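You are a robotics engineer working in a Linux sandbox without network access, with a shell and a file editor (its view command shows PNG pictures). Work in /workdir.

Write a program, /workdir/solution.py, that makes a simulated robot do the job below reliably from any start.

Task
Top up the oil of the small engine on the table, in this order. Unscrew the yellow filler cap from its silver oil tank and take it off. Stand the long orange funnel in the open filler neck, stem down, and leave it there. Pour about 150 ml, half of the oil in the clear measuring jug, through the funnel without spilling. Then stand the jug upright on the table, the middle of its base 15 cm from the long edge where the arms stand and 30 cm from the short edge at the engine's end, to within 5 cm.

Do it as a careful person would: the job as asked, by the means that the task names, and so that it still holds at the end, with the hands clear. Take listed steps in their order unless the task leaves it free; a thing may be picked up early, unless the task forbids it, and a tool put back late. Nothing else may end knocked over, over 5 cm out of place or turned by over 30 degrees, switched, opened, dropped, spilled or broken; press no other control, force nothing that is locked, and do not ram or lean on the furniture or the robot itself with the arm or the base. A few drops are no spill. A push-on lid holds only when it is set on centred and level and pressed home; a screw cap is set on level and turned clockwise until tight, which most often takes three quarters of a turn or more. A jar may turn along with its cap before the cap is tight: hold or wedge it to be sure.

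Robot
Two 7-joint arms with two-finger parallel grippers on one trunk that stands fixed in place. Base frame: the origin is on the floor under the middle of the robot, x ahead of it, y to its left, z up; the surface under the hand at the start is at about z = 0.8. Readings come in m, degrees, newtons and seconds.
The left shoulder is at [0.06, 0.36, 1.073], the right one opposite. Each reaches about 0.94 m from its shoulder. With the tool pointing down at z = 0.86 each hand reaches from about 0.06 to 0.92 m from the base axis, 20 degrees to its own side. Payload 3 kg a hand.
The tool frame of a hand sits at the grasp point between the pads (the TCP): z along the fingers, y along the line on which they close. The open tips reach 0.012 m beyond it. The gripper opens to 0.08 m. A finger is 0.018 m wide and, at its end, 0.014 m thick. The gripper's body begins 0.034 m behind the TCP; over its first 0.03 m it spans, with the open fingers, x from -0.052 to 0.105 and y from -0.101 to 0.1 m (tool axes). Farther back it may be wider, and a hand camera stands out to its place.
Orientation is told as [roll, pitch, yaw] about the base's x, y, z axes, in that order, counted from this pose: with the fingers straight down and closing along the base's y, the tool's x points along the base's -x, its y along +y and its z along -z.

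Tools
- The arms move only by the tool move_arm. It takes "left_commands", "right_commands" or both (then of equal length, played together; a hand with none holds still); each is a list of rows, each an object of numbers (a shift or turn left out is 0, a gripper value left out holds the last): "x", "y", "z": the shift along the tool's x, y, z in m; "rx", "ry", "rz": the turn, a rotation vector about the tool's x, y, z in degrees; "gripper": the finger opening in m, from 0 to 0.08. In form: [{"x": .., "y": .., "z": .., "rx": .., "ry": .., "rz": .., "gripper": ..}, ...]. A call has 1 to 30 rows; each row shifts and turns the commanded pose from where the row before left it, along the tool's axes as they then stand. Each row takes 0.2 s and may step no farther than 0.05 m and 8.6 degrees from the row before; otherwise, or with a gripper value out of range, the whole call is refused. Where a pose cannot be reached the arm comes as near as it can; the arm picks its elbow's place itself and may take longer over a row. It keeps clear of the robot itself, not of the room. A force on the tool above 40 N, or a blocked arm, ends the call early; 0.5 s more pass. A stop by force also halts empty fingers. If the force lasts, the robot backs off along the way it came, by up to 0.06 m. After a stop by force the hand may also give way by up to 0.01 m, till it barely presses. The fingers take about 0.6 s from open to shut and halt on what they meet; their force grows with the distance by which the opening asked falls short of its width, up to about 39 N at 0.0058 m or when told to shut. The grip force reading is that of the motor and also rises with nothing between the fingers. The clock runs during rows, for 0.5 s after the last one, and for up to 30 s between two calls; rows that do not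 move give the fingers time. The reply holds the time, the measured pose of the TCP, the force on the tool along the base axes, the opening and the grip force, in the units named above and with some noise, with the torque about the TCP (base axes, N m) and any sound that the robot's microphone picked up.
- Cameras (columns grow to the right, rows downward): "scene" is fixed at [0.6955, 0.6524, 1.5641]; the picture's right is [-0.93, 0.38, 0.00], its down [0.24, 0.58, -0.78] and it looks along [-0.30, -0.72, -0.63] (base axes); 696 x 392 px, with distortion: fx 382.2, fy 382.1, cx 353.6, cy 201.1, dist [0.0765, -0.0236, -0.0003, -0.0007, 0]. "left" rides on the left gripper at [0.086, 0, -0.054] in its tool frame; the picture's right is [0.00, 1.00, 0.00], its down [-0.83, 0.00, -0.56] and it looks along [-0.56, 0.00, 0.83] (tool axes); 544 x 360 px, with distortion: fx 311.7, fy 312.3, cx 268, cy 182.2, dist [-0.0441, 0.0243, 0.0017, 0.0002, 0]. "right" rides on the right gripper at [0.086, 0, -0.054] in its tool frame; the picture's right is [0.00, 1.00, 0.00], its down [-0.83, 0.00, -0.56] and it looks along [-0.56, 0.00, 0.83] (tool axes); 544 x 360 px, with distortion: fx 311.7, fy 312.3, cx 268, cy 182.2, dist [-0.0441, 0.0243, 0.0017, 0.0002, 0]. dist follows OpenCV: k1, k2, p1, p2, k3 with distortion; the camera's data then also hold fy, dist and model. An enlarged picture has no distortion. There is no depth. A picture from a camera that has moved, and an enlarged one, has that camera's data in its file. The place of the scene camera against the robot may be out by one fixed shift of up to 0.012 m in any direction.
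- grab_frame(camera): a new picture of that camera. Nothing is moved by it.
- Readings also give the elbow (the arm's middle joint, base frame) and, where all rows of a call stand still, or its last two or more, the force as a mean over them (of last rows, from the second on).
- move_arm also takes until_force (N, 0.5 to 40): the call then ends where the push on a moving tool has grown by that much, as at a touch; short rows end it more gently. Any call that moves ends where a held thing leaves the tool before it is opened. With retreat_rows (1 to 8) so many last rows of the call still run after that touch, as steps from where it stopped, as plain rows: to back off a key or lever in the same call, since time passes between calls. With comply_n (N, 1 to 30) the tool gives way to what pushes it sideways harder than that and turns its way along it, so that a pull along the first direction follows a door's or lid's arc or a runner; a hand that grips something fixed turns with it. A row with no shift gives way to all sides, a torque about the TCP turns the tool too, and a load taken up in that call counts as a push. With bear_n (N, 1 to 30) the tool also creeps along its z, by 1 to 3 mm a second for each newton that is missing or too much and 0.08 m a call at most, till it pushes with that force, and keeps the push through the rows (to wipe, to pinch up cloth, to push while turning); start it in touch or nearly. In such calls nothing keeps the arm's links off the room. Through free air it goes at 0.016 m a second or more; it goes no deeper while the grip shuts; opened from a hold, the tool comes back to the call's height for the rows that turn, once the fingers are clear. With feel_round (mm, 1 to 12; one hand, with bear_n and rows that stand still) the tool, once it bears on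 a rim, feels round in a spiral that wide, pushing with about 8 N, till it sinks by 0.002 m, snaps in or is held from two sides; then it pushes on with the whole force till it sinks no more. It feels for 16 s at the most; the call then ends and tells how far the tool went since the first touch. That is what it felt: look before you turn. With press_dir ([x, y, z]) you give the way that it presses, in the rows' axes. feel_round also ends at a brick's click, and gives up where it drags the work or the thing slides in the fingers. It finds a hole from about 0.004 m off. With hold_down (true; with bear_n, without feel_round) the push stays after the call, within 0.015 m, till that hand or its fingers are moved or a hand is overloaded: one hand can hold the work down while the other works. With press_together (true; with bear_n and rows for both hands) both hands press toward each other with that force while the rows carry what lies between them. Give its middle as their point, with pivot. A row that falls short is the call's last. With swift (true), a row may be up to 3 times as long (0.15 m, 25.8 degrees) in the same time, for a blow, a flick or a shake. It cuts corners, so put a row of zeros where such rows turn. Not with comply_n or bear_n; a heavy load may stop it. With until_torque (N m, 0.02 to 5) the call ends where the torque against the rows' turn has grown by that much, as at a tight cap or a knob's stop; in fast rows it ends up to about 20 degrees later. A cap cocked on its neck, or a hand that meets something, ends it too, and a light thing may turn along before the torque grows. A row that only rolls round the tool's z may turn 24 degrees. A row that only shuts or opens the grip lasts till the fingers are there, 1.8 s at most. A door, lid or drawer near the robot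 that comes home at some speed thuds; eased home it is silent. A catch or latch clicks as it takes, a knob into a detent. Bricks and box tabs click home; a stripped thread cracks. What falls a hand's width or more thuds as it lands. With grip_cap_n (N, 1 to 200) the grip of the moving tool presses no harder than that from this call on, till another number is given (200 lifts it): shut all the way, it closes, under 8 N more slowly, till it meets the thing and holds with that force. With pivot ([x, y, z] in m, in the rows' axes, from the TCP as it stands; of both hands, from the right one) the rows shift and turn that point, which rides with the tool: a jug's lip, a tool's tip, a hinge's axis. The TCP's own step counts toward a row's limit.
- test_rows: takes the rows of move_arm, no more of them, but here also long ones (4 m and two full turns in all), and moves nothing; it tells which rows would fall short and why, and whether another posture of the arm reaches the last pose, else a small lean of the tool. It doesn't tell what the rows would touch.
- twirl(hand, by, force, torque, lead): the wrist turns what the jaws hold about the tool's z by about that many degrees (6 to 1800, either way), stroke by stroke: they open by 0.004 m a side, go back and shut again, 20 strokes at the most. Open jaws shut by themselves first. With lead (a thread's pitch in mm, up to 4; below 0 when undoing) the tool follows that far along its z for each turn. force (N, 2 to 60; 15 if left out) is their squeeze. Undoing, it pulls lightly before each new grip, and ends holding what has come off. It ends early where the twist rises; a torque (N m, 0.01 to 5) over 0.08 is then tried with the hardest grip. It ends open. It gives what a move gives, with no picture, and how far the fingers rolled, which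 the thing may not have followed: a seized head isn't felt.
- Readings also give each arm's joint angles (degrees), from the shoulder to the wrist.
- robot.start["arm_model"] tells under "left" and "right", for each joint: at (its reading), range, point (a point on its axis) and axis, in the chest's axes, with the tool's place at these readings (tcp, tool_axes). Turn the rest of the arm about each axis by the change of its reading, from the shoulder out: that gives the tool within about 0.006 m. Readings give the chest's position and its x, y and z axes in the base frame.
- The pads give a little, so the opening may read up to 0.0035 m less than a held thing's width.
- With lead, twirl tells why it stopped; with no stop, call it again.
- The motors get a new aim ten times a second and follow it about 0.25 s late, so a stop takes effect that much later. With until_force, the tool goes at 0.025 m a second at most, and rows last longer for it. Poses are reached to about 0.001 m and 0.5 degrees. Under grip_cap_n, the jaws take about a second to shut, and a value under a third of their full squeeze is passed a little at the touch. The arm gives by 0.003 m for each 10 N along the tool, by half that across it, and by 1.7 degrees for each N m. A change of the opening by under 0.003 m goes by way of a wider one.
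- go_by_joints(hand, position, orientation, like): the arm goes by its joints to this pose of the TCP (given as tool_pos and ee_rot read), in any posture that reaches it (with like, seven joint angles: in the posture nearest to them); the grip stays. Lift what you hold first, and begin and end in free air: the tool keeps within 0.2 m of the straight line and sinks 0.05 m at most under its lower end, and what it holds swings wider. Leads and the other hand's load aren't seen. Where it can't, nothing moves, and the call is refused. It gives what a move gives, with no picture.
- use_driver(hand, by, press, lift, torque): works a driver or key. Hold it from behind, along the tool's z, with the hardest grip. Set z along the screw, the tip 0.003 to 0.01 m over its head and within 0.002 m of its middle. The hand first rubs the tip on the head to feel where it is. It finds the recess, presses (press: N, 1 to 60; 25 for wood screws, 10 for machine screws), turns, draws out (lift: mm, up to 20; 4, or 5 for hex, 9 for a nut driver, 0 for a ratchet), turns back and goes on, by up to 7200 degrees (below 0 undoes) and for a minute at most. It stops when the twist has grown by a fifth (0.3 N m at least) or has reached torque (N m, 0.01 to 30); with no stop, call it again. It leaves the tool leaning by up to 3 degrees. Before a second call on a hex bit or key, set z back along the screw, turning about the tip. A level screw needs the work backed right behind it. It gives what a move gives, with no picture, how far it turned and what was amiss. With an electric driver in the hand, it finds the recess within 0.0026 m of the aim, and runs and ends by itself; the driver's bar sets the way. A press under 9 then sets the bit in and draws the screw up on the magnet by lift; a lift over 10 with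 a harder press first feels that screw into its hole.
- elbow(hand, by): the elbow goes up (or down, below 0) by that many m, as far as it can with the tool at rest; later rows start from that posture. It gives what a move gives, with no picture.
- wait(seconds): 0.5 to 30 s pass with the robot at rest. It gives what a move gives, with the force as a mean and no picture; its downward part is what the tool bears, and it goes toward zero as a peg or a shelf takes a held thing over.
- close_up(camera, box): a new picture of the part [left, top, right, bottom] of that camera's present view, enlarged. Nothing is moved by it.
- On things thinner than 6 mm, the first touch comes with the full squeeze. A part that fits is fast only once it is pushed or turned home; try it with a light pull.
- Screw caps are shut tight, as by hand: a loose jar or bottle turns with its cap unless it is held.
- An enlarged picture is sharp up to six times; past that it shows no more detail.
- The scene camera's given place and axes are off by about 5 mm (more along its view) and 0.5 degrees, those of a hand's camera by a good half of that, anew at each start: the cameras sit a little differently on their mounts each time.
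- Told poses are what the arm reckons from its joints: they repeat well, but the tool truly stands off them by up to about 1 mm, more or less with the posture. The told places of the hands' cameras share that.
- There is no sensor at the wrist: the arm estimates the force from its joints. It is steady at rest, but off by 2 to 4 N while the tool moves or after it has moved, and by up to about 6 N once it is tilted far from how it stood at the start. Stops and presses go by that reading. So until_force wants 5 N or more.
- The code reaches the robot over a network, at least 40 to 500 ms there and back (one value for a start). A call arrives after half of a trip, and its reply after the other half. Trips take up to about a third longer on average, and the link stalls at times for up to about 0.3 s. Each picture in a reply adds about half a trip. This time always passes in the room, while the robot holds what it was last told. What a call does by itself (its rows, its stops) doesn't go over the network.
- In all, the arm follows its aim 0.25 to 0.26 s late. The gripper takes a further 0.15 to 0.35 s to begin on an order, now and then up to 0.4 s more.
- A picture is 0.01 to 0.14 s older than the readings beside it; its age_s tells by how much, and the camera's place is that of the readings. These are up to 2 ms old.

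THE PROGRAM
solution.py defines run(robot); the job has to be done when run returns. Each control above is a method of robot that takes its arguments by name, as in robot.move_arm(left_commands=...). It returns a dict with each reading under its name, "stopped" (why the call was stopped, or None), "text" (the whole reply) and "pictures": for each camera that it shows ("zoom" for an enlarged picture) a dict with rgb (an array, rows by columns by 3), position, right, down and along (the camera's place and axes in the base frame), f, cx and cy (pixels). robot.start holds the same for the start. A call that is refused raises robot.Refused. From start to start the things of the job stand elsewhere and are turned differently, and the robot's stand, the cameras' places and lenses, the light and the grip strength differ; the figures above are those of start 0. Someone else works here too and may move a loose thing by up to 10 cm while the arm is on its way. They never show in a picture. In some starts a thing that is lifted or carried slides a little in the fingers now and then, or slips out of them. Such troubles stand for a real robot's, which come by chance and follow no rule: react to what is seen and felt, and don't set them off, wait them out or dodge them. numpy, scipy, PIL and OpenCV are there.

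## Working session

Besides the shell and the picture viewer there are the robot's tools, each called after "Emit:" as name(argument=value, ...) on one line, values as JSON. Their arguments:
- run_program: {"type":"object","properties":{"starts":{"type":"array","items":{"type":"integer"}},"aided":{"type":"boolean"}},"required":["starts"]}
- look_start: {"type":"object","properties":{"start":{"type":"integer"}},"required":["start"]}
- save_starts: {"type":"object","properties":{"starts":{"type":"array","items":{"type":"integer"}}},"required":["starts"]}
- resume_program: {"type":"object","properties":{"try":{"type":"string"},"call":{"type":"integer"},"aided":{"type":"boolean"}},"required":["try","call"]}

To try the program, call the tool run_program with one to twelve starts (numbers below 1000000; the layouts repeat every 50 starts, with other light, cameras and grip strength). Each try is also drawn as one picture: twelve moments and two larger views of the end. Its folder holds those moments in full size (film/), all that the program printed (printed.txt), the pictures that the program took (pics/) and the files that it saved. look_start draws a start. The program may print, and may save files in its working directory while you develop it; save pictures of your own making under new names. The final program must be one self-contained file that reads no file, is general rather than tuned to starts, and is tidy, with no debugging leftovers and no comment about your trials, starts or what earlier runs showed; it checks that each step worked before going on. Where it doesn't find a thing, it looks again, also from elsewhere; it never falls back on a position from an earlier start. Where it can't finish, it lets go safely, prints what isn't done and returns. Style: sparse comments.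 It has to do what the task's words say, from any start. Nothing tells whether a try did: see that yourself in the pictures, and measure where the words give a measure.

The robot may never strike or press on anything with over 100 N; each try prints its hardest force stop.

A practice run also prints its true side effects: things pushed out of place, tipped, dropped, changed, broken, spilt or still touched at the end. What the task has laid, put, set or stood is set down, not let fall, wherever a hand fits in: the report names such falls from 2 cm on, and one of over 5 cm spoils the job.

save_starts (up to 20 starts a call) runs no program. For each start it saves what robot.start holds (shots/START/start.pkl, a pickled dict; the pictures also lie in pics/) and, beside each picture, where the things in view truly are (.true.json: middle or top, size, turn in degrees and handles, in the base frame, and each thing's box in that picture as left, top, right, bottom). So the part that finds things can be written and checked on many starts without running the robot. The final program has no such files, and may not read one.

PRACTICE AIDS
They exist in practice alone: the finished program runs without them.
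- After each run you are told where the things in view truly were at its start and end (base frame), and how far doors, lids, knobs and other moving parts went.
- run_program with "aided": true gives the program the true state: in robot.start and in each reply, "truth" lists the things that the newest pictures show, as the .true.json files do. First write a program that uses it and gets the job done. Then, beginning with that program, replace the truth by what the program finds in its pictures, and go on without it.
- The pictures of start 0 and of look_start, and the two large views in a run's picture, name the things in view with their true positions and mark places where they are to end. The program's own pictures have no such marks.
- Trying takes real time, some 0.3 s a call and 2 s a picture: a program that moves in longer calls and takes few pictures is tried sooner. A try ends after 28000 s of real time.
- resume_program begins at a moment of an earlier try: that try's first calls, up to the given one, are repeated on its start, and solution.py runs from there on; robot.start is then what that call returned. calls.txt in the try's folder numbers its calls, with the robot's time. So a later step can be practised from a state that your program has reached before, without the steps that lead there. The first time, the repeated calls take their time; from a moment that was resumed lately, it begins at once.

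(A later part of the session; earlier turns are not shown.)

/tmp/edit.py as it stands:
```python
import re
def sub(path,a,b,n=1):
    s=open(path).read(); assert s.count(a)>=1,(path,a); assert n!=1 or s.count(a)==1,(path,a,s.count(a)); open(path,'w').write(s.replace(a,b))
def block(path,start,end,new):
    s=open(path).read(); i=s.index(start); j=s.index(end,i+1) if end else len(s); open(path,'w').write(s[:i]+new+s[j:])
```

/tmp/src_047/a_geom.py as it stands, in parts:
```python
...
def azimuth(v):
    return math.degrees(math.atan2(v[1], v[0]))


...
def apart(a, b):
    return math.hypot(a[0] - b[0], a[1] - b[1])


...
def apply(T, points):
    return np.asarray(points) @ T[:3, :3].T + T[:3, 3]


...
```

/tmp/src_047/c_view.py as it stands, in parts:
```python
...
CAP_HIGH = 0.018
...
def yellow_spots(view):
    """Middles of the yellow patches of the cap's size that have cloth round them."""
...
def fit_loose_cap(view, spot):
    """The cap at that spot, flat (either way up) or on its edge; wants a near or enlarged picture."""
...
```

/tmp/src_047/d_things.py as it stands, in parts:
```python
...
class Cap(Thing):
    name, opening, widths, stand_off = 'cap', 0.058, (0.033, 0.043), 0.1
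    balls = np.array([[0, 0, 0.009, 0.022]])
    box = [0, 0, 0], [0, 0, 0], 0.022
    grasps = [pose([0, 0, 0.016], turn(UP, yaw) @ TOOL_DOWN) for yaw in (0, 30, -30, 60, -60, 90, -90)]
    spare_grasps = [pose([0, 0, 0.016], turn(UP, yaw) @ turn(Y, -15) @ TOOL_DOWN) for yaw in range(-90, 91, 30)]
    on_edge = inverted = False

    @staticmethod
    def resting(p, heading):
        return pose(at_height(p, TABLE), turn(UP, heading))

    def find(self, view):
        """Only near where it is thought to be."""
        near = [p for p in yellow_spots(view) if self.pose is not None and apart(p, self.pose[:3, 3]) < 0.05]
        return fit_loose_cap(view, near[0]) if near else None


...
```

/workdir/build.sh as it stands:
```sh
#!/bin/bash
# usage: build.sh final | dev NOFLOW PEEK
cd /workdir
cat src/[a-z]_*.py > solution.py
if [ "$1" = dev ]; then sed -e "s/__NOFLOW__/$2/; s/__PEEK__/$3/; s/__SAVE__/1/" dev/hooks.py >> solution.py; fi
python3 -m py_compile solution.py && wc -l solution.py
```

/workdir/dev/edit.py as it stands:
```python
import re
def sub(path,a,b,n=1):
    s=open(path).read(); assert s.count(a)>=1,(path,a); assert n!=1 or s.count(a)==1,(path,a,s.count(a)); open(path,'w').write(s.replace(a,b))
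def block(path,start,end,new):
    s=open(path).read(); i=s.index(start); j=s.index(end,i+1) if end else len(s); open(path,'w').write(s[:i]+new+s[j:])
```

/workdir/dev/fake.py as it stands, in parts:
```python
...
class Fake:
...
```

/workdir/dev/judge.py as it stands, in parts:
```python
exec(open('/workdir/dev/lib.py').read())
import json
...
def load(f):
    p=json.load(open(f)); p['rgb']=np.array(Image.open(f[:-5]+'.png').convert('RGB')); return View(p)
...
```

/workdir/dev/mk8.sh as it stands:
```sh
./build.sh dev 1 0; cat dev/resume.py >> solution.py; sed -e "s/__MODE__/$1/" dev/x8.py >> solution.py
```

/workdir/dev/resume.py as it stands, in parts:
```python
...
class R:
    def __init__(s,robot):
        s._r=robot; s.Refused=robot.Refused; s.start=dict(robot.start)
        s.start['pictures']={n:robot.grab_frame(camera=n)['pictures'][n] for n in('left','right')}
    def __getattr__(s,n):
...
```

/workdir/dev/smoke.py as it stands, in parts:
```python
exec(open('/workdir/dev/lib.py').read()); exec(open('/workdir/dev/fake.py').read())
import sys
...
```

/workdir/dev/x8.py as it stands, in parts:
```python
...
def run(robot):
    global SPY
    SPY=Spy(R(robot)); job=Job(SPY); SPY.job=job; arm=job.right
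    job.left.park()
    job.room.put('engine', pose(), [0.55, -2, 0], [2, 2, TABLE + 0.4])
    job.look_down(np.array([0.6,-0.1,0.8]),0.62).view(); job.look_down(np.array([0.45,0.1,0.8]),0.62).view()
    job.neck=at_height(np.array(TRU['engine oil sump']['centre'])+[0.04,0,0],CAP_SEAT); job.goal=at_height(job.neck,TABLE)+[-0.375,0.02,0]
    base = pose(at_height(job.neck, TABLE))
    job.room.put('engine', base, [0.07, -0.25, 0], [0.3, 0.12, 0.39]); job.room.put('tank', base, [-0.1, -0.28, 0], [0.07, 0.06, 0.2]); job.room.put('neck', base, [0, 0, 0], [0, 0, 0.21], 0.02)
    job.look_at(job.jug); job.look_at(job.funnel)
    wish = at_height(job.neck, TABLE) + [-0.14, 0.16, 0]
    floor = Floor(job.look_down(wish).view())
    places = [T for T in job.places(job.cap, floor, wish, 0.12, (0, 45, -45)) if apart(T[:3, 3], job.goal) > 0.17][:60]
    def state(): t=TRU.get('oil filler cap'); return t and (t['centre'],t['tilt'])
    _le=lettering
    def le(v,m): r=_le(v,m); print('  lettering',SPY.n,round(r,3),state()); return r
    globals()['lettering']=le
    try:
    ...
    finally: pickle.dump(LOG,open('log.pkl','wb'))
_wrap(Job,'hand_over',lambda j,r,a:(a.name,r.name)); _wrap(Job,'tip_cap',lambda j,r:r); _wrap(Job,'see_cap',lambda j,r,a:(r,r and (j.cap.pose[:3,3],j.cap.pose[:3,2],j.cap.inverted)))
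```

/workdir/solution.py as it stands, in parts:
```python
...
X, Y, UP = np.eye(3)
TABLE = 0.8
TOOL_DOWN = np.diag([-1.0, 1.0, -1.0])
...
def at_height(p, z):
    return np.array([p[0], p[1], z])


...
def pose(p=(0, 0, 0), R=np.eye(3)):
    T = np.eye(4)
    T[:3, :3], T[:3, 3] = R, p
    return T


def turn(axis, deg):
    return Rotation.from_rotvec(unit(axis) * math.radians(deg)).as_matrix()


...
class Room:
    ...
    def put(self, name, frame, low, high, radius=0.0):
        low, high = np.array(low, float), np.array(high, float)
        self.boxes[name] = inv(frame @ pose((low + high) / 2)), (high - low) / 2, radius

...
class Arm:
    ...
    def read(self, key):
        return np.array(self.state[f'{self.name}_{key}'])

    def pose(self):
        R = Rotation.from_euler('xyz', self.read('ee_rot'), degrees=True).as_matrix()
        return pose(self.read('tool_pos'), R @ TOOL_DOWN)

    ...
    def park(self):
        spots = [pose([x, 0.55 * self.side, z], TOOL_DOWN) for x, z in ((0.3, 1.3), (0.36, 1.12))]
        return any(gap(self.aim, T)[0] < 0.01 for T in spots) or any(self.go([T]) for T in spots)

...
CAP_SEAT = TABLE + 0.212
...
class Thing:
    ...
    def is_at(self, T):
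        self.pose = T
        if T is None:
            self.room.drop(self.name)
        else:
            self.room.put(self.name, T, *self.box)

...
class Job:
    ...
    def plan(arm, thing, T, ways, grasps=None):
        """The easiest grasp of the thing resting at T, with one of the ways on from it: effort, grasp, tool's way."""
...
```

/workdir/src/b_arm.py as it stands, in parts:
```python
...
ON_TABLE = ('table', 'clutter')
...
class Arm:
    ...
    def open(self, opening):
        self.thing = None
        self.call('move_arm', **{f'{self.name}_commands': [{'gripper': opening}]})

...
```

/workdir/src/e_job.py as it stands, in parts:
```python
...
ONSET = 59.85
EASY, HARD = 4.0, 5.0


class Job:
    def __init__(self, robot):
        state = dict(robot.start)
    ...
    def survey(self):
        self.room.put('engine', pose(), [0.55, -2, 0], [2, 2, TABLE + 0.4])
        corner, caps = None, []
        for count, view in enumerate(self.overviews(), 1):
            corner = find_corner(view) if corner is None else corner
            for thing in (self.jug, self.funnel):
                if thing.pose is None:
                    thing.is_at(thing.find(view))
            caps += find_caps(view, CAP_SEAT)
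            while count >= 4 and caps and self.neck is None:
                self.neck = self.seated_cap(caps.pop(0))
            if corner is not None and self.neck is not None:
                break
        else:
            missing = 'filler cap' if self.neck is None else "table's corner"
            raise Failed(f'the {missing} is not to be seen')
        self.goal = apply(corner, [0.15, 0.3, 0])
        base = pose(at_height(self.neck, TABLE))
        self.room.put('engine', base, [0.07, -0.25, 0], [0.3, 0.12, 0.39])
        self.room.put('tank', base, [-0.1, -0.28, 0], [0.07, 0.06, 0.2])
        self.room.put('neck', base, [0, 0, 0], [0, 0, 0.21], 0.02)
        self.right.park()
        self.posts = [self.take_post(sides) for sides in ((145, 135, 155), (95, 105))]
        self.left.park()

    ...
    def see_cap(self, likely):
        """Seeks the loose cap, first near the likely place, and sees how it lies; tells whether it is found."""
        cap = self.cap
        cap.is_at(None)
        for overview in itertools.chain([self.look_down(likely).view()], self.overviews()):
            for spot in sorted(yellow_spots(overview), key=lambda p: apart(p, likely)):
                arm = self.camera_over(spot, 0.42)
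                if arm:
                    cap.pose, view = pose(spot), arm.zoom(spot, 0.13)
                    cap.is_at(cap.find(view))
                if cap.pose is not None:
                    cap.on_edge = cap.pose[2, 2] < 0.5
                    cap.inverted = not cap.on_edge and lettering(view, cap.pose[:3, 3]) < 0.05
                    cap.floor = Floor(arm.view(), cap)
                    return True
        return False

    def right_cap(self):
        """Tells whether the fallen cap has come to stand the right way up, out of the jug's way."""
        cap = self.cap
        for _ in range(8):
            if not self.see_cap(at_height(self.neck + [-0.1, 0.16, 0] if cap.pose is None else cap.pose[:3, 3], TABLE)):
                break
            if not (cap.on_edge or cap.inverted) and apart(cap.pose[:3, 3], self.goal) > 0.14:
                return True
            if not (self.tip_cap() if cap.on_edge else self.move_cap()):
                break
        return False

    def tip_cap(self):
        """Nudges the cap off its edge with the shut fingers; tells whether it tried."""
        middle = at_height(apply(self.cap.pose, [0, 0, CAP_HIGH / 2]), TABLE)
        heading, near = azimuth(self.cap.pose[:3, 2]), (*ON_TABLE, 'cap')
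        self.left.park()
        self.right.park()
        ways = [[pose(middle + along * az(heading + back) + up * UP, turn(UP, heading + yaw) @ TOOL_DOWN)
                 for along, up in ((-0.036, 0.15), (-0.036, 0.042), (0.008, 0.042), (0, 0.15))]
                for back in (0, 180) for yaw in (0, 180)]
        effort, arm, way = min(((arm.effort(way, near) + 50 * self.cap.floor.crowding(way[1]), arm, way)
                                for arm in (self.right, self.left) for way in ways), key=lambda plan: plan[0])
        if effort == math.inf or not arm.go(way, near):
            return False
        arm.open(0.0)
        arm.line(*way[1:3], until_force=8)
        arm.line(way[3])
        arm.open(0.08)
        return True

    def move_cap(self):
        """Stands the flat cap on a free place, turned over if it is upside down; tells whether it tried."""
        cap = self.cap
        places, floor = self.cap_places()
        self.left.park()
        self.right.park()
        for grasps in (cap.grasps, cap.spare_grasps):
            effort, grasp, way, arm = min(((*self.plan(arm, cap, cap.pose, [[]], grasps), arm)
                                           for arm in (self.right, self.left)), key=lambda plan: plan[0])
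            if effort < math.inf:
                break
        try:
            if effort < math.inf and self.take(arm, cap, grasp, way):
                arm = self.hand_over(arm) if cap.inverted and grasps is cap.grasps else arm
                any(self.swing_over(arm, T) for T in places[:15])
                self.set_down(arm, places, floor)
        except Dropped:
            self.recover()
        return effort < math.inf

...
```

View /workdir/view/a.png

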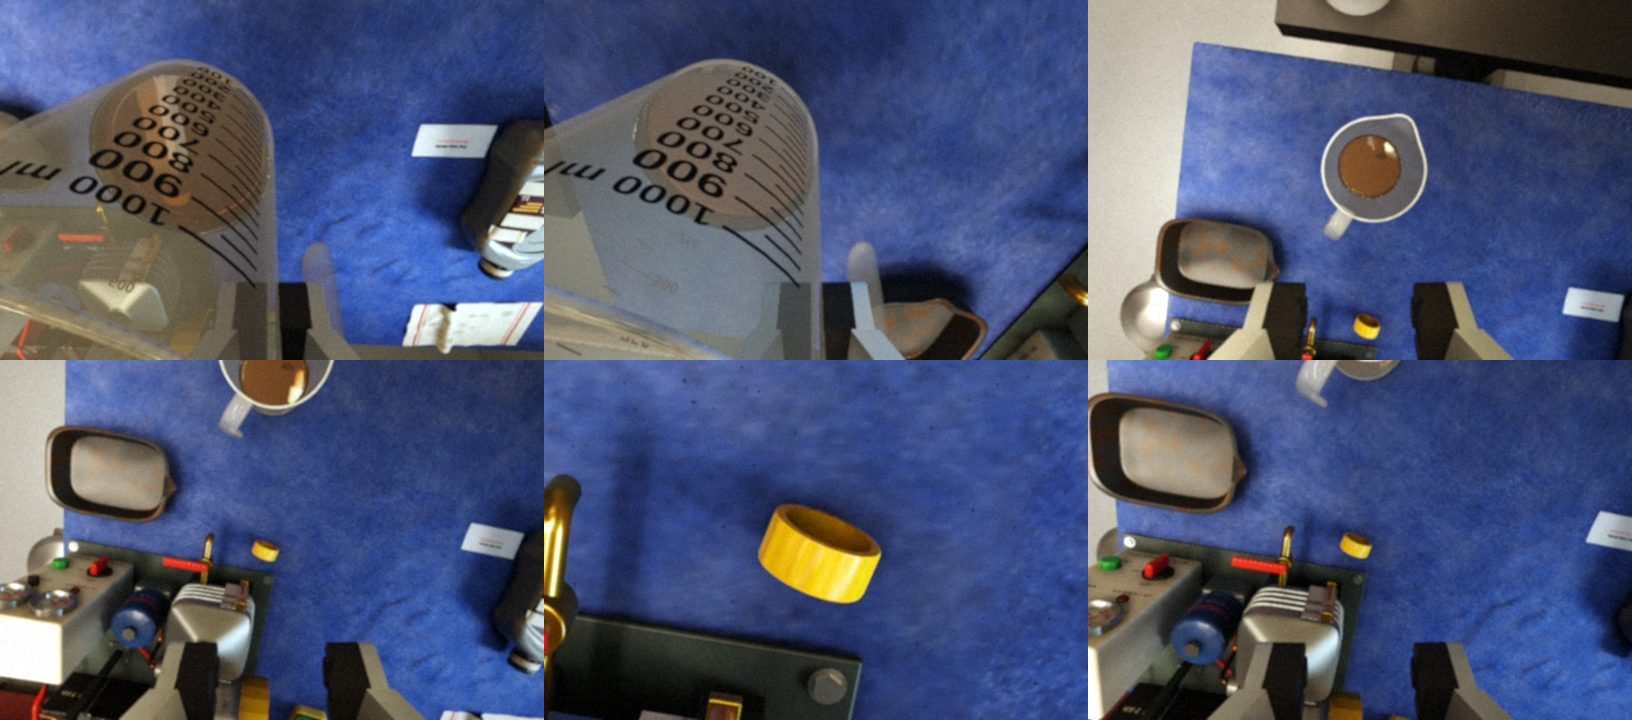

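```bash
cd /workdir && ls shots | head -30; f=$(ls shots/0/pics/*scene.true.json 2>/dev/null || find shots/0 -name '*scene*true.json' | head -1); echo $f; python3 - <<E
import json
d=json.load(open("$f"))
t=d['things'] if isinstance(d,dict) else d
for x in t: print({k:v for k,v in x.items() if k!='box'})
E
cat dev/lib.py dev/fake.py
```

```text
0
1
10
11
12
13
14
15
16
17
18
19
2
20
21
22
23
24
25
26
27
28
29
3
4
5
6
7
8
9
shots/0/pics/000_scene.true.json
{'name': 'engine oil sump', 'centre': [0.66, -0.17, 0.94], 'size': [0.112, 0.192, 0.175], 'yaw': -90.0, 'tilt': 0, 'foot_top_z': [0.852, 1.027]}
{'name': 'long funnel', 'centre': [0.584, 0.243, 0.824], 'size': [0.092, 0.08, 0.242], 'yaw': 118.0, 'tilt': 81, 'foot_top_z': [0.766, 0.882]}
{'name': 'oil filler neck', 'top': [0.7, -0.17, 0.947], 'size': [0.022, 0.022], 'yaw': -90.0}
{'name': 'measuring jug', 'centre': [0.332, 0.111, 0.872], 'size': [0.173, 0.12, 0.145], 'yaw': 122.0, 'tilt': 0, 'foot_top_z': [0.8, 0.945], 'handles': [[0.29, 0.18, 0.88]]}
{'name': 'table front strip', 'top': [0.305, 0.35, 0.8], 'size': [1.24, 0.23], 'yaw': -90.0}
{'name': 'air filter latch', 'centre': [0.788, -0.378, 1.131], 'handles': [[0.785, -0.378, 1.134]], 'moves': 'turns', 'axis': [0.0, 0.0, -1.0], 'pivot': [0.785, -0.378, 1.121], 'now': 0.0, 'shut_open': [0.0, 90.0]}
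{'name': 'oil filler cap', 'centre': [0.7, -0.17, 1.021], 'size': [0.039, 0.039, 0.018], 'yaw': -90.0, 'tilt': 0, 'foot_top_z': [1.012, 1.03]}
{'name': 'throttle lever', 'centre': [0.798, -0.247, 1.127], 'handles': [[0.792, -0.243, 1.136]], 'moves': 'turns', 'axis': [1.0, 0.0, 0.0], 'pivot': [0.809, -0.256, 1.102], 'now': -0.0, 'shut_open': [0.0, 40.0]}
{'name': 'sooty spark plug', 'centre': [0.799, -0.17, 1.15], 'size': [0.018, 0.018, 0.072], 'yaw': -90.0, 'tilt': 0, 'foot_top_z': [1.114, 1.186]}
{'name': 'air filter lid', 'centre': [0.831, -0.338, 1.118], 'handles': [[0.778, -0.338, 1.119]], 'moves': 'turns', 'axis': [0.0, 1.0, 0.0], 'pivot': [0.877, -0.338, 1.116], 'now': -0.0, 'shut_open': [0.0, 105.0]}
{'name': 'choke lever', 'centre': [0.798, -0.265, 1.047], 'handles': [[0.792, -0.269, 1.038]], 'moves': 'turns', 'axis': [-1.0, 0.0, 0.0], 'pivot': [0.809, -0.256, 1.072], 'now': -0.0, 'shut_open': [0.0, 40.0]}
{'name': 'release button', 'centre': [0.653, -0.405, 0.928], 'handles': [[0.646, -0.405, 0.928]], 'moves': 'slides', 'axis': [1.0, 0.0, 0.0], 'now': -0.0, 'shut_open': [0.0, 0.004]}
{'name': 'oil drain valve', 'centre': [0.608, -0.216, 0.894], 'handles': [[0.608, -0.234, 0.894]], 'moves': 'turns', 'axis': [0.0, 0.0, -1.0], 'pivot': [0.608, -0.194, 0.884], 'now': 0.0, 'shut_open': [0.0, 90.0]}
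{'name': 'used oil filter', 'centre': [0.705, -0.275, 0.896], 'size': [0.067, 0.067, 0.076], 'yaw': -90.0, 'tilt': 0, 'foot_top_z': [0.858, 0.934]}
{'name': 'battery master switch', 'centre': [0.649, -0.351, 0.865], 'handles': [[0.644, -0.351, 0.864]], 'moves': 'turns', 'axis': [1.0, 0.0, 0.0], 'pivot': [0.658, -0.351, 0.864], 'now': 0.0, 'shut_open': [0.0, 90.0]}
import pickle,glob,time,sys
for f in sorted(glob.glob('/workdir/src/[a-z]_*.py')): exec(compile(open(f).read(),f,'exec'))
np.set_printoptions(precision=4,suppress=True,linewidth=170)
L=lambda f:pickle.load(open(f,'rb'))
ST=[1,3,4,5,8,10,12,13,18,21,23,27]
def D(n): return L(f'/workdir/runs/011_start{n}/data.pkl')
def V(p):
    if 'eye' in p:
        v=View.__new__(View); v.__dict__.update(p); return v
    return View(p)
def mont(ims,cols,out='/workdir/view/a.png',maxw=1700):
    ims=[np.dstack([i]*3) if i.ndim==2 else i for i in ims]; ims=[np.clip(i,0,255).astype(np.uint8) for i in ims]
    h=max(i.shape[0] for i in ims); w=max(i.shape[1] for i in ims); rows=-(-len(ims)//cols); W=np.zeros((h*rows,w*cols,3),np.uint8)
    for k,i in enumerate(ims): W[k//cols*h:k//cols*h+i.shape[0],k%cols*w:k%cols*w+i.shape[1]]=i
    if W.shape[1]>maxw: W=cv2.resize(W,(maxw,int(W.shape[0]*maxw/W.shape[1])),interpolation=cv2.INTER_AREA)
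    cv2.imwrite(out,W[...,::-1])
def dots(im,v,P,c=(0,255,0),r=1):
    for u in v.project(np.asarray(P).reshape(-1,3)): cv2.circle(im,(int(round(u[0]*8)),int(round(u[1]*8))),r*6,c,-1,cv2.LINE_AA,3)
    return im
# kinematic stand-in for offline planning tests
import pickle,json,glob,time,copy
class Fake:
    class Refused(Exception): pass
    def __init__(s,n):
        s.start=pickle.load(open(f'/workdir/shots/{n}/start.pkl','rb')); T={}
        for f in glob.glob(f'/workdir/shots/{n}/pics/*.true.json'):
            for t in json.load(open(f))['things']: T[t['name']]=t
        if 'oil filler cap' not in T: T['oil filler cap']=dict(name='oil filler cap',centre=list(np.round(np.array(T['long funnel']['centre'])-[-0.116,0.413,-0.197],3)))
        s.start['truth']=list(T.values()); s.st=dict(s.start); s.moves=0
        s.ch={h:Chain(s.start['arm_model'][h],pose(s.start['chest position'])) for h in ('left','right')}
    def set(s,h,q):
        p,R,_,_=s.ch[h].forward(q[None]); s.st[h+'_tool_pos']=p[0]; s.st[h+'_joint angles']=np.round(np.degrees(q),1)
        with warnings.catch_warnings():
            warnings.simplefilter('ignore'); s.st[h+'_ee_rot']=Rotation.from_matrix(R[0]@TOOL_DOWN).as_euler('xyz',degrees=True)
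        s.st['stopped']=None; return dict(s.st)
    def go_by_joints(s,hand,position,orientation,like): s.moves+=1; s.st['time']+=1; return s.set(hand,np.radians(like))
    def move_arm(s,left_commands=None,right_commands=None,**k):
        h='left' if left_commands else 'right'; q=np.radians(s.st[h+'_joint angles'])[None]; p,R,_,_=s.ch[h].forward(q); T=pose(p[0],R[0])
        for r in left_commands or right_commands:
            T=T@pose([r.get(a,0) for a in 'xyz'],Rotation.from_rotvec([r.get('r'+a,0) for a in 'xyz'],degrees=True).as_matrix()); q,ok=s.ch[h].solve(T,q,6)
            if 'gripper' in r: s.st[h+'_opening']=r['gripper']
        return s.set(h,q[0])
    def grab_frame(s,camera): return dict(pictures={camera:s.start['pictures'][camera]},truth=[])
    def close_up(s,camera,box): return dict(pictures={'zoom':s.start['pictures'][camera]},truth=[])
```

```bash
cd /workdir && cp -r src /tmp/src_048 && cp solution.py /tmp/solution_048.py && cat > dev/study4.py <<'E'
exec(open('/workdir/dev/lib.py').read()); exec(open('/workdir/dev/fake.py').read())
class NoFloor:
    def crowding(s,T): return 0
lean=lambda yaw,l:pose([0,0,0.016],turn(UP,yaw)@turn(Y,l)@TOOL_DOWN)
SP={'a':[lean(y,-15) for y in range(-90,91,30)],'b':[lean(y,-15) for y in range(-105,106,30)],'c':[lean(y,-22) for y in range(-105,106,15)],'d':[lean(y,30) for y in range(0,360,20)]}
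for nx,ny in ((0.8,-0.17),(0.7,-0.3))[int(sys.argv[1]):][:1]:
    j=Job(Fake(0)); j.neck=np.array([nx,ny,CAP_SEAT]); base=pose(at_height(j.neck,TABLE))
    j.room.put('engine', base, [0.07, -0.25, 0], [0.3, 0.11, 0.39]); j.room.put('tank', base, [-0.072, -0.28, 0], [0.07, 0.06, 0.2]); j.room.put('neck', base, [0, 0, 0], [0, 0, 0.21], 0.02)
    j.room.put('drain', base, [-0.14, -0.085, 0], [-0.07, -0.012, 0.1])
    j.left.park(); j.right.park(); j.cap.floor=NoFloor(); print(nx,ny)
    DY=(0.24,0.2,0.16,0.14,0.12,0.1,0.08,0.06,0.045,0.02,0,-0.04); print('     ',''.join(f'{int(d*100):3d}' for d in DY))
    for dx in (0.12,0.08,0.04,0,-0.04,-0.08,-0.105,-0.125,-0.16,-0.2):
        row=''
        for dy in DY:
            if dx>-0.1 and dy<0.08: row+='   '; continue
            j.cap.is_at(pose([nx+dx,ny+dy,TABLE])); c='.'
            for name,gs in (('v',None),*SP.items()):
                if any(j.plan(a,j.cap,j.cap.pose,[[]],gs)[0]<math.inf for a in (j.right,j.left)): c=name; break
            row+='  '+c
        print(f'{dx:5.2f}',row,flush=True)
E
(timeout 570 python3 dev/study4.py 0 > /tmp/s0.txt &  timeout 570 python3 dev/study4.py 1 > /tmp/s1.txt; wait); cat /tmp/s0.txt /tmp/s1.txt
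```

```text
0.8 -0.17
       24 20 16 14 12 10  8  6  4  2  0 -4
 0.12   .  .  .  .  .  .  .               
 0.08   c  d  .  .  .  .  .               
 0.04   a  a  c  .  .  .  .               
 0.00   v  a  a  a  c  .  .               
-0.04   v  v  v  v  a  c  .               
-0.08   v  v  v  v  a  c  .               
-0.10   v  v  v  v  v  a  c  .  .  .  .  .
-0.12   v  v  v  v  v  a  a  b  c  .  .  .
-0.16   v  v  v  v  v  v  v  v  a  c  .  .
-0.20   v  v  v  v  v  v  v  v  v  v  a  a
0.7 -0.3
       24 20 16 14 12 10  8  6  4  2  0 -4
 0.12   a  v  b  .  .  .  .               
 0.08   v  v  a  .  .  .  .               
 0.04   v  v  a  c  .  .  .               
 0.00   v  v  v  a  c  .  .               
-0.04   v  v  v  v  a  c  .               
-0.08   v  v  v  v  a  c  .               
-0.10   v  v  v  v  v  a  c  .  .  .  .  .
-0.12   v  v  v  v  v  a  a  b  c  .  .  .
-0.16   v  v  v  v  v  v  v  v  a  c  .  .
-0.20   v  v  v  v  v  v  v  v  v  v  a  a
```

```bash
cd /workdir && python3 - <<'E'
exec(open('/workdir/dev/edit.py').read())
d='src/d_things.py'; e='src/e_job.py'
sub(d,"""'cap', 0.058, (0.033, 0.043), 0.1""","""'cap', 0.058, (0.015, 0.044), 0.1""")
sub(d,"""turn(Y, -15) @ TOOL_DOWN) for yaw in range(-90, 91, 30)]
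    on_edge = inverted = False
""","""turn(Y, -20) @ TOOL_DOWN) for yaw in range(-105, 106, 15)]
    axis, on_edge, inverted = UP, False, False
""")
sub(d,'''        """Only near where it is thought to be."""
        near = [p for p in yellow_spots(view) if self.pose is not None and apart(p, self.pose[:3, 3]) < 0.05]
        return fit_loose_cap(view, near[0]) if near else None
''','''        """Only near where it is thought to be. Gives its pose as if it stood flat; axis tells how it lies."""
        near = [p for p in yellow_spots(view) if self.pose is not None and apart(p, self.pose[:3, 3]) < 0.05]
        T = fit_loose_cap(view, near[0]) if near else None
        if T is None:
            return None
        self.axis = T[:3, 2]
        return self.resting(apply(T, [0, 0, CAP_HIGH / 2]), 0)
''')
sub(e,"""        self.room.put('engine', base, [0.07, -0.25, 0], [0.3, 0.12, 0.39])
        self.room.put('tank', base, [-0.1, -0.28, 0], [0.07, 0.06, 0.2])
        self.room.put('neck', base, [0, 0, 0], [0, 0, 0.21], 0.02)
""","""        for name, box in ENGINE.items():
            self.room.put(name, pose(at_height(self.neck, TABLE)), *box)
""")
sub(e,"""        base = pose(at_height(self.neck, TABLE))
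""","")
sub(e,"""EASY, HARD = 4.0, 5.0
""","""EASY, HARD = 4.0, 5.0
# Boxes round the engine's parts, from the point of the table under the neck.
ENGINE = {'engine': ([0.07, -0.25, 0], [0.3, 0.115, 0.39]), 'tank': ([-0.072, -0.28, 0], [0.07, 0.06, 0.2]),
          'drain': ([-0.14, -0.085, 0], [-0.07, -0.012, 0.1]), 'neck': ([0, 0, 0], [0, 0, 0.21], 0.02)}
""")
sub(e,"cap.on_edge = cap.pose[2, 2] < 0.5","cap.on_edge = cap.axis[2] < 0.5")
sub(e,"if not (self.tip_cap() if cap.on_edge else self.move_cap()):","if not (cap.on_edge and self.tip_cap() or self.move_cap()):")
sub(e,"""        middle = at_height(apply(self.cap.pose, [0, 0, CAP_HIGH / 2]), TABLE)
        heading, near = azimuth(self.cap.pose[:3, 2]), (*ON_TABLE, 'cap')
""","""        middle, heading, near = self.cap.pose[:3, 3], azimuth(self.cap.axis), (*ON_TABLE, 'cap')
""")
sub(e,'''"""Stands the flat cap on a free place, turned over if it is upside down; tells whether it tried."""''','''"""Takes the cap to a free place, turned over if it is upside down; tells whether it tried."""''')
x='dev/x8.py'
sub(x,"""    job.room.put('engine', base, [0.07, -0.25, 0], [0.3, 0.12, 0.39]); job.room.put('tank', base, [-0.1, -0.28, 0], [0.07, 0.06, 0.2]); job.room.put('neck', base, [0, 0, 0], [0, 0, 0.21], 0.02)
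""","""    for name,box in ENGINE.items(): job.room.put(name,base,*box)
""")
sub(x,"j.cap.pose[:3,2]","j.cap.axis")
sub('dev/resume.py',"for n in('left','right')","for n in('left','right','scene')")
E
grep -n "on_edge\|\.axis" src/*.py; bash dev/mk8.sh "['asis']"
```

```text
src/d_things.py:69:    axis, on_edge, inverted = UP, False, False
src/d_things.py:81:        self.axis = T[:3, 2]
src/e_job.py:314:                    cap.on_edge = cap.axis[2] < 0.5
src/e_job.py:315:                    cap.inverted = not cap.on_edge and lettering(view, cap.pose[:3, 3]) < 0.05
src/e_job.py:326:            if not (cap.on_edge or cap.inverted) and apart(cap.pose[:3, 3], self.goal) > 0.14:
src/e_job.py:328:            if not (cap.on_edge and self.tip_cap() or self.move_cap()):
src/e_job.py:334:        middle, heading, near = self.cap.pose[:3, 3], azimuth(self.cap.axis), (*ON_TABLE, 'cap')
1632 solution.py
```

Emit:
resume_program(try="runs/048_start30", call=63, aided=true)

```text
start 30: the program ran to its end; ended at 162 s after 29 calls; force stops 0; side effects: sump/cap tipped; picture: runs/049_start30/film.png
truly, at the start (base frame, m): engine oil sump middle [0.71, -0.32, 0.94], turned -90.0 degrees; long funnel middle [0.634, 0.092, 0.824], turned 118.0 degrees; oil filler neck top [0.75, -0.32, 0.947], turned -90.0 degrees; measuring jug middle [0.348, -0.068, 0.872], turned 0.0 degrees; oil filler cap middle [0.75, -0.32, 1.021], turned -90.0 degrees; oil drain valve middle [0.658, -0.366, 0.894], turned to 0.0 degrees (shut 0.0, open 90.0)
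truly, at the end (base frame, m): engine oil sump middle [0.71, -0.32, 0.94], turned -90.0 degrees; long funnel middle [0.634, 0.092, 0.824], turned 118.0 degrees; oil filler neck top [0.75, -0.32, 0.947], turned -90.0 degrees; measuring jug middle [0.348, -0.068, 0.872], turned 0.0 degrees; table front strip top [0.355, 0.2, 0.8], turned -90.0 degrees; kitchen scale tare button middle [0.534, 0.595, 0.819], slid to -0.0 (shut 0.0, open 0.002); kitchen scale middle [0.62, 0.65, 0.809], turned -90.0 degrees
truly, parts that move: oil drain valve turns from 0 (shut) to 90 (open) degrees: 0 at the start, 0 to 0 on the way, 0 at the end; throttle lever turns from 0 (shut) to 40 (open) degrees: -0 at the start, -0 to -0 on the way, -0 at the end; choke lever turns from 0 (shut) to 40 (open) degrees: -0 at the start, -0 to -0 on the way, -0 at the end; air filter latch turns from 0 (shut) to 90 (open) degrees: 0 at the start, 0 to 0 on the way, 0 at the end; air filter lid turns from 0 (shut) to 105 (open) degrees: -0 at the start, -0 to -0 on the way, -0 at the end; flywheel turns from 0 (shut) to 360 (open) degrees: 0 at the start, 0 to 0 on the way, 0 at the end; battery master switch turns from 0 (shut) to 90 (open) degrees: 0 at the start, 0 to 0 on the way, 0 at the end; release button slides from 0 (shut) to 4 (open) mm: -0 at the start, -0 to -0 on the way, -0 at the end
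before ([0.641, -0.26, 0.82], 90)
17-22 t=151 see_cap (True, (array([ 0.6428, -0.2587,  0.8   ]), array([ 0.9781, -0.208 ,  0.    ]), False))
22-23 t=156 tip_cap False
righted False ([0.641, -0.26, 0.82], 90)
```

```bash
cd /workdir && python3 - <<'E'
exec(open('/workdir/dev/edit.py').read())
e='src/e_job.py'
sub(e,"""ENGINE = {'engine': ([0.07, -0.25, 0], [0.3, 0.115, 0.39]), 'tank': ([-0.072, -0.28, 0], [0.07, 0.06, 0.2]),
          'drain': ([-0.14, -0.085, 0], [-0.07, -0.012, 0.1]), 'neck': ([0, 0, 0], [0, 0, 0.21], 0.02)}
""","""ENGINE = {'engine': ([0.07, -0.25, 0], [0.3, 0.115, 0.39]),
          'tank': ([-0.05, -0.26, 0], [0.05, 0.038, 0.178], 0.022),
          'drain': ([-0.13, -0.075, 0], [-0.07, -0.024, 0.09], 0.012),
          'neck': ([0, 0, 0], [0, 0, 0.21], 0.02)}
""")
s='dev/study4.py'
t=open(s).read()
a=t.index("    j.room.put('engine'"); b=t.index("    j.left.park()")
t=t[:a]+"    for name,box in ENGINE.items(): j.room.put(name,base,*box)\n"+t[b:]
t=t.replace(t[t.index("SP={"):t.index("for nx")],"SP={'s':Cap.spare_grasps}\n")
open(s,'w').write(t)
E
(timeout 570 python3 dev/study4.py 0 > /tmp/s0.txt &  timeout 570 python3 dev/study4.py 1 > /tmp/s1.txt; wait); cat /tmp/s0.txt /tmp/s1.txt; bash dev/mk8.sh "['asis']"
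```

```text
0.8 -0.17
       24 20 16 14 12 10  8  6  4  2  0 -4
 0.12   .  .  .  .  .  .  .               
 0.08   .  .  .  .  .  .  .               
 0.04   s  s  s  .  .  .  .               
 0.00   v  s  s  s  .  .  .               
-0.04   v  v  v  v  s  s  .               
-0.08   v  v  v  v  s  s  .               
-0.10   v  v  v  v  v  s  s  s  .  .  .  .
-0.12   v  v  v  v  v  v  s  s  s  .  .  .
-0.16   v  v  v  v  v  v  v  v  v  s  .  .
-0.20   v  v  v  v  v  v  v  v  v  v  s  s
0.7 -0.3
       24 20 16 14 12 10  8  6  4  2  0 -4
 0.12   s  v  s  .  .  .  .               
 0.08   v  v  s  .  .  .  .               
 0.04   v  v  s  s  .  .  .               
 0.00   v  v  v  s  .  .  .               
-0.04   v  v  v  v  s  s  .               
-0.08   v  v  v  v  s  s  .               
-0.10   v  v  v  v  v  s  s  s  .  .  .  .
-0.12   v  v  v  v  v  v  s  s  s  .  .  .
-0.16   v  v  v  v  v  v  v  v  v  s  .  .
-0.20   v  v  v  v  v  v  v  v  v  v  s  s
1634 solution.py
```

Emit:
resume_program(try="runs/048_start30", call=63, aided=true)

```text
start 30: the program ran to its end; ended at 308 s after 91 calls; force stops 0; side effects: none; picture: runs/050_start30/film.png
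truly, at the start (base frame, m): engine oil sump middle [0.71, -0.32, 0.94], turned -90.0 degrees; long funnel middle [0.634, 0.092, 0.824], turned 118.0 degrees; oil filler neck top [0.75, -0.32, 0.947], turned -90.0 degrees; measuring jug middle [0.348, -0.068, 0.872], turned 0.0 degrees; oil filler cap middle [0.75, -0.32, 1.021], turned -90.0 degrees; oil drain valve middle [0.658, -0.366, 0.894], turned to 0.0 degrees (shut 0.0, open 90.0)
truly, at the end (base frame, m): engine oil sump middle [0.71, -0.32, 0.94], turned -90.0 degrees; long funnel middle [0.634, 0.092, 0.824], turned 118.0 degrees; oil filler neck top [0.75, -0.32, 0.947], turned -90.0 degrees; measuring jug middle [0.348, -0.068, 0.872], turned 0.0 degrees; table front strip top [0.355, 0.2, 0.8], turned -90.0 degrees; kitchen scale tare button middle [0.534, 0.595, 0.819], slid to -0.0 (shut 0.0, open 0.002); kitchen scale middle [0.62, 0.65, 0.809], turned -90.0 degrees
truly, parts that move: oil drain valve turns from 0 (shut) to 90 (open) degrees: 0 at the start, 0 to 0 on the way, 0 at the end; throttle lever turns from 0 (shut) to 40 (open) degrees: -0 at the start, -0 to -0 on the way, -0 at the end; flywheel turns from 0 (shut) to 360 (open) degrees: 0 at the start, 0 to 0 on the way, 0 at the end; choke lever turns from 0 (shut) to 40 (open) degrees: -0 at the start, -0 to -0 on the way, -0 at the end; kitchen scale tare button slides from 0 (shut) to 2 (open) mm: -0 at the start, -0 to -0 on the way, -0 at the end; battery master switch turns from 0 (shut) to 90 (open) degrees: 0 at the start, 0 to 0 on the way, 0 at the end; air filter lid turns from 0 (shut) to 105 (open) degrees: -0 at the start, -0 to -0 on the way, -0 at the end; air filter latch turns from 0 (shut) to 90 (open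) degrees: 0 at the start, 0 to 0 on the way, 0 at the end
before ([0.641, -0.26, 0.82], 90)
17-22 t=153 see_cap (True, (array([ 0.6426, -0.2589,  0.8   ]), array([ 0.9769, -0.2136,  0.    ]), False))
22-23 t=158 tip_cap False
26-33 t=179 take (True, 'right', 'cap', 0.0408, False, False)
39-44 t=202 see_cap (True, (array([ 0.5683, -0.1586,  0.8   ]), array([0.2056, 0.9786, 0.    ]), False))
44-50 t=222 tip_cap True
  lettering 54 0.0 ([0.589, -0.129, 0.809], 180)
50-55 t=227 see_cap (True, (array([ 0.5901, -0.1266,  0.8   ]), array([-0.,  0.,  1.]), np.True_))
58-65 t=250 take (True, 'right', 'cap', 0.0382, False, False)
65-74 t=272 hand_over ('right', 'left')
  lettering 86 0.126 ([0.61, -0.2, 0.809], 0)
80-87 t=303 see_cap (True, (array([ 0.6113, -0.1978,  0.8   ]), array([-0., -0.,  1.]), np.False_))
righted True ([0.61, -0.2, 0.809], 0)
```

Emit:
resume_program(try="runs/040_start203", call=62, aided=true)

```text
start 203: the program ran to its end; ended at 251 s after 87 calls; force stops 0; side effects: none; picture: runs/051_start203/film.png
truly, at the start (base frame, m): engine oil sump middle [0.76, -0.17, 0.94], turned -90.0 degrees; long funnel middle [0.684, 0.243, 0.824], turned 118.0 degrees; oil filler neck top [0.8, -0.17, 0.947], turned -90.0 degrees; measuring jug middle [0.485, -0.012, 0.872], turned 145.0 degrees; table front strip top [0.405, 0.35, 0.8], turned -90.0 degrees
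truly, at the end (base frame, m): engine oil sump middle [0.76, -0.17, 0.94], turned -90.0 degrees; long funnel middle [0.684, 0.243, 0.824], turned 118.0 degrees; oil filler neck top [0.8, -0.17, 0.947], turned -90.0 degrees; measuring jug middle [0.485, -0.012, 0.872], turned 145.0 degrees; table front strip top [0.405, 0.35, 0.8], turned -90.0 degrees
truly, parts that move: flywheel turns from 0 (shut) to 360 (open) degrees: 0 at the start, 0 to 0 on the way, 0 at the end; oil drain valve turns from 0 (shut) to 90 (open) degrees: 0 at the start, 0 to 0 on the way, 0 at the end; throttle lever turns from 0 (shut) to 40 (open) degrees: -0 at the start, -0 to -0 on the way, -0 at the end; choke lever turns from 0 (shut) to 40 (open) degrees: -0 at the start, -0 to -0 on the way, -0 at the end; air filter latch turns from 0 (shut) to 90 (open) degrees: 0 at the start, 0 to 0 on the way, 0 at the end; air filter lid turns from 0 (shut) to 105 (open) degrees: -0 at the start, -0 to -0 on the way, -0 at the end; battery master switch turns from 0 (shut) to 90 (open) degrees: 0 at the start, 0 to 0 on the way, 0 at the end; crank button slides from 0 (shut) to 4 (open) mm: -0 at the start, -0 to -0 on the way, -0 at the end
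before None
  lettering 23 0.0 ([0.779, -0.039, 0.809], 180)
19-24 t=138 see_cap (True, (array([ 0.7793, -0.0346,  0.8   ]), array([ 0., -0.,  1.]), np.True_))
27-35 t=158 take (True, 'left', 'cap', 0.0376, False, False)
  lettering 48 0.0 ([0.66, 0.03, 0.809], 180)
42-49 t=182 see_cap (True, (array([0.6591, 0.0325, 0.8   ]), array([-0., -0.,  1.]), np.True_))
52-60 t=201 take (True, 'right', 'cap', 0.0376, False, False)
60-70 t=222 hand_over ('right', 'left')
  lettering 82 0.173 ([0.733, 0.023, 0.809], 0)
76-83 t=247 see_cap (True, (array([0.7332, 0.0273, 0.8   ]), array([ 0., -0.,  1.]), np.False_))
righted True ([0.733, 0.023, 0.809], 0)
```

View /workdir/runs/050_start30/film.png

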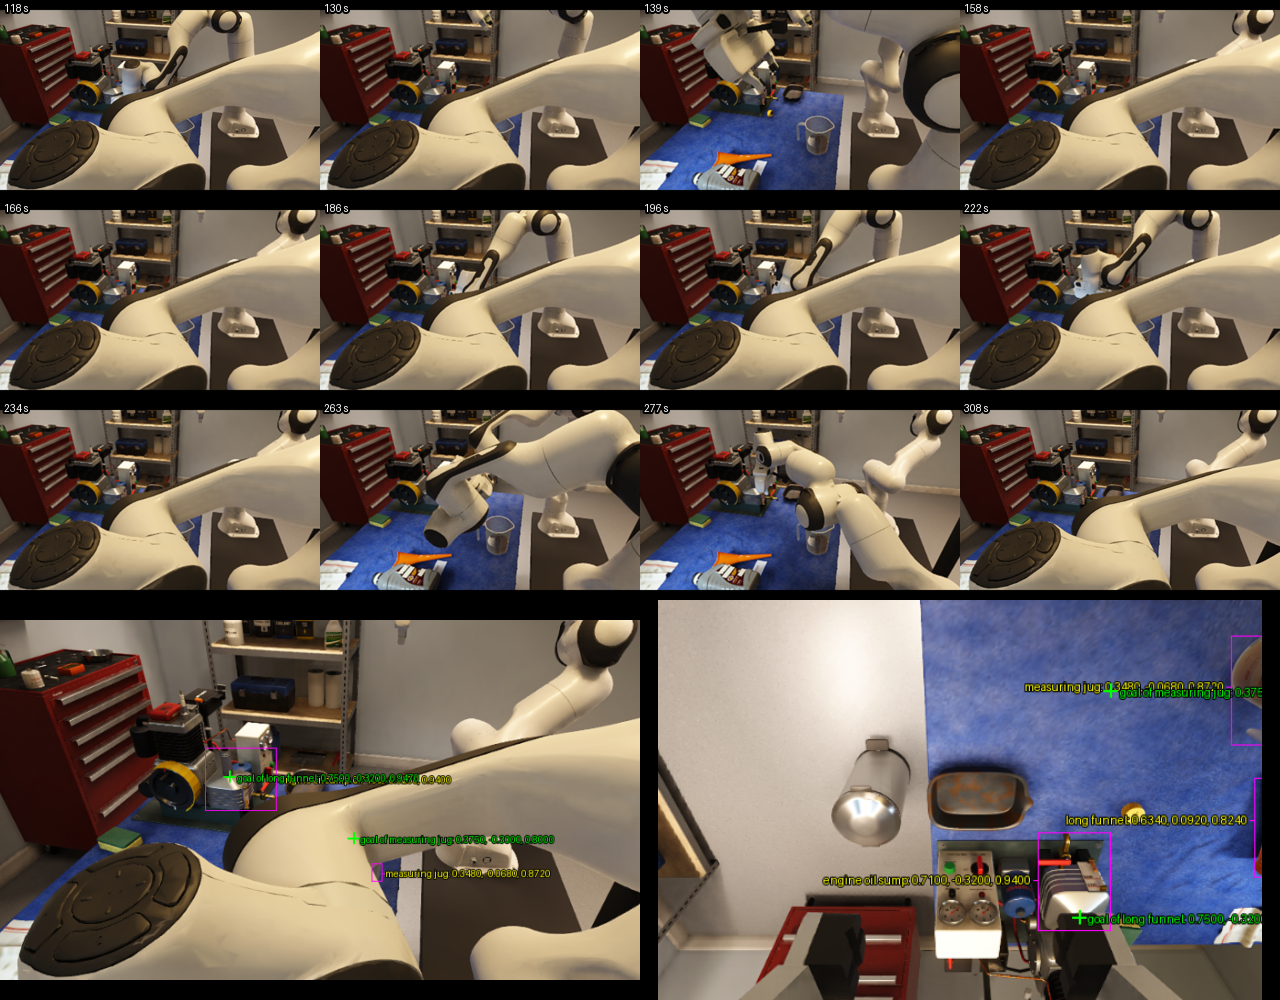

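```bash
cd /workdir && ./build.sh final && awk 'length>120' solution.py | wc -l; python3 -m pyflakes solution.py 2>&1 | head; timeout 400 python3 dev/smoke.py 0 3 2>&1 | tail -12
```

```text
1544 solution.py
0
python3.13: No module named pyflakes
   set right cap [ 0.52 -0.01  0.8 ] 90
   plan funnel [0.479  0.18   0.8055] -152 0.3
   plan jug [0.3402 0.0979 0.8   ] 122 1.3
   set right jug [ 0.325 -0.15   0.8  ] 25
0 [ 0.7   -0.17   1.012] moves 27 3.9
   set right cap [0.7  0.03 0.8 ] 90
   plan funnel [0.579  0.18   0.8055] -152 inf
   set left funnel [0.5097 0.1079 0.8055] 28
   plan funnel [0.5097 0.1079 0.8055] -152 1.1
   plan jug [ 0.4977 -0.0209  0.8   ] 145 1.0
   set right jug [ 0.429 -0.15   0.8  ] 45
3 [ 0.8   -0.17   1.012] moves 32 8.8
```

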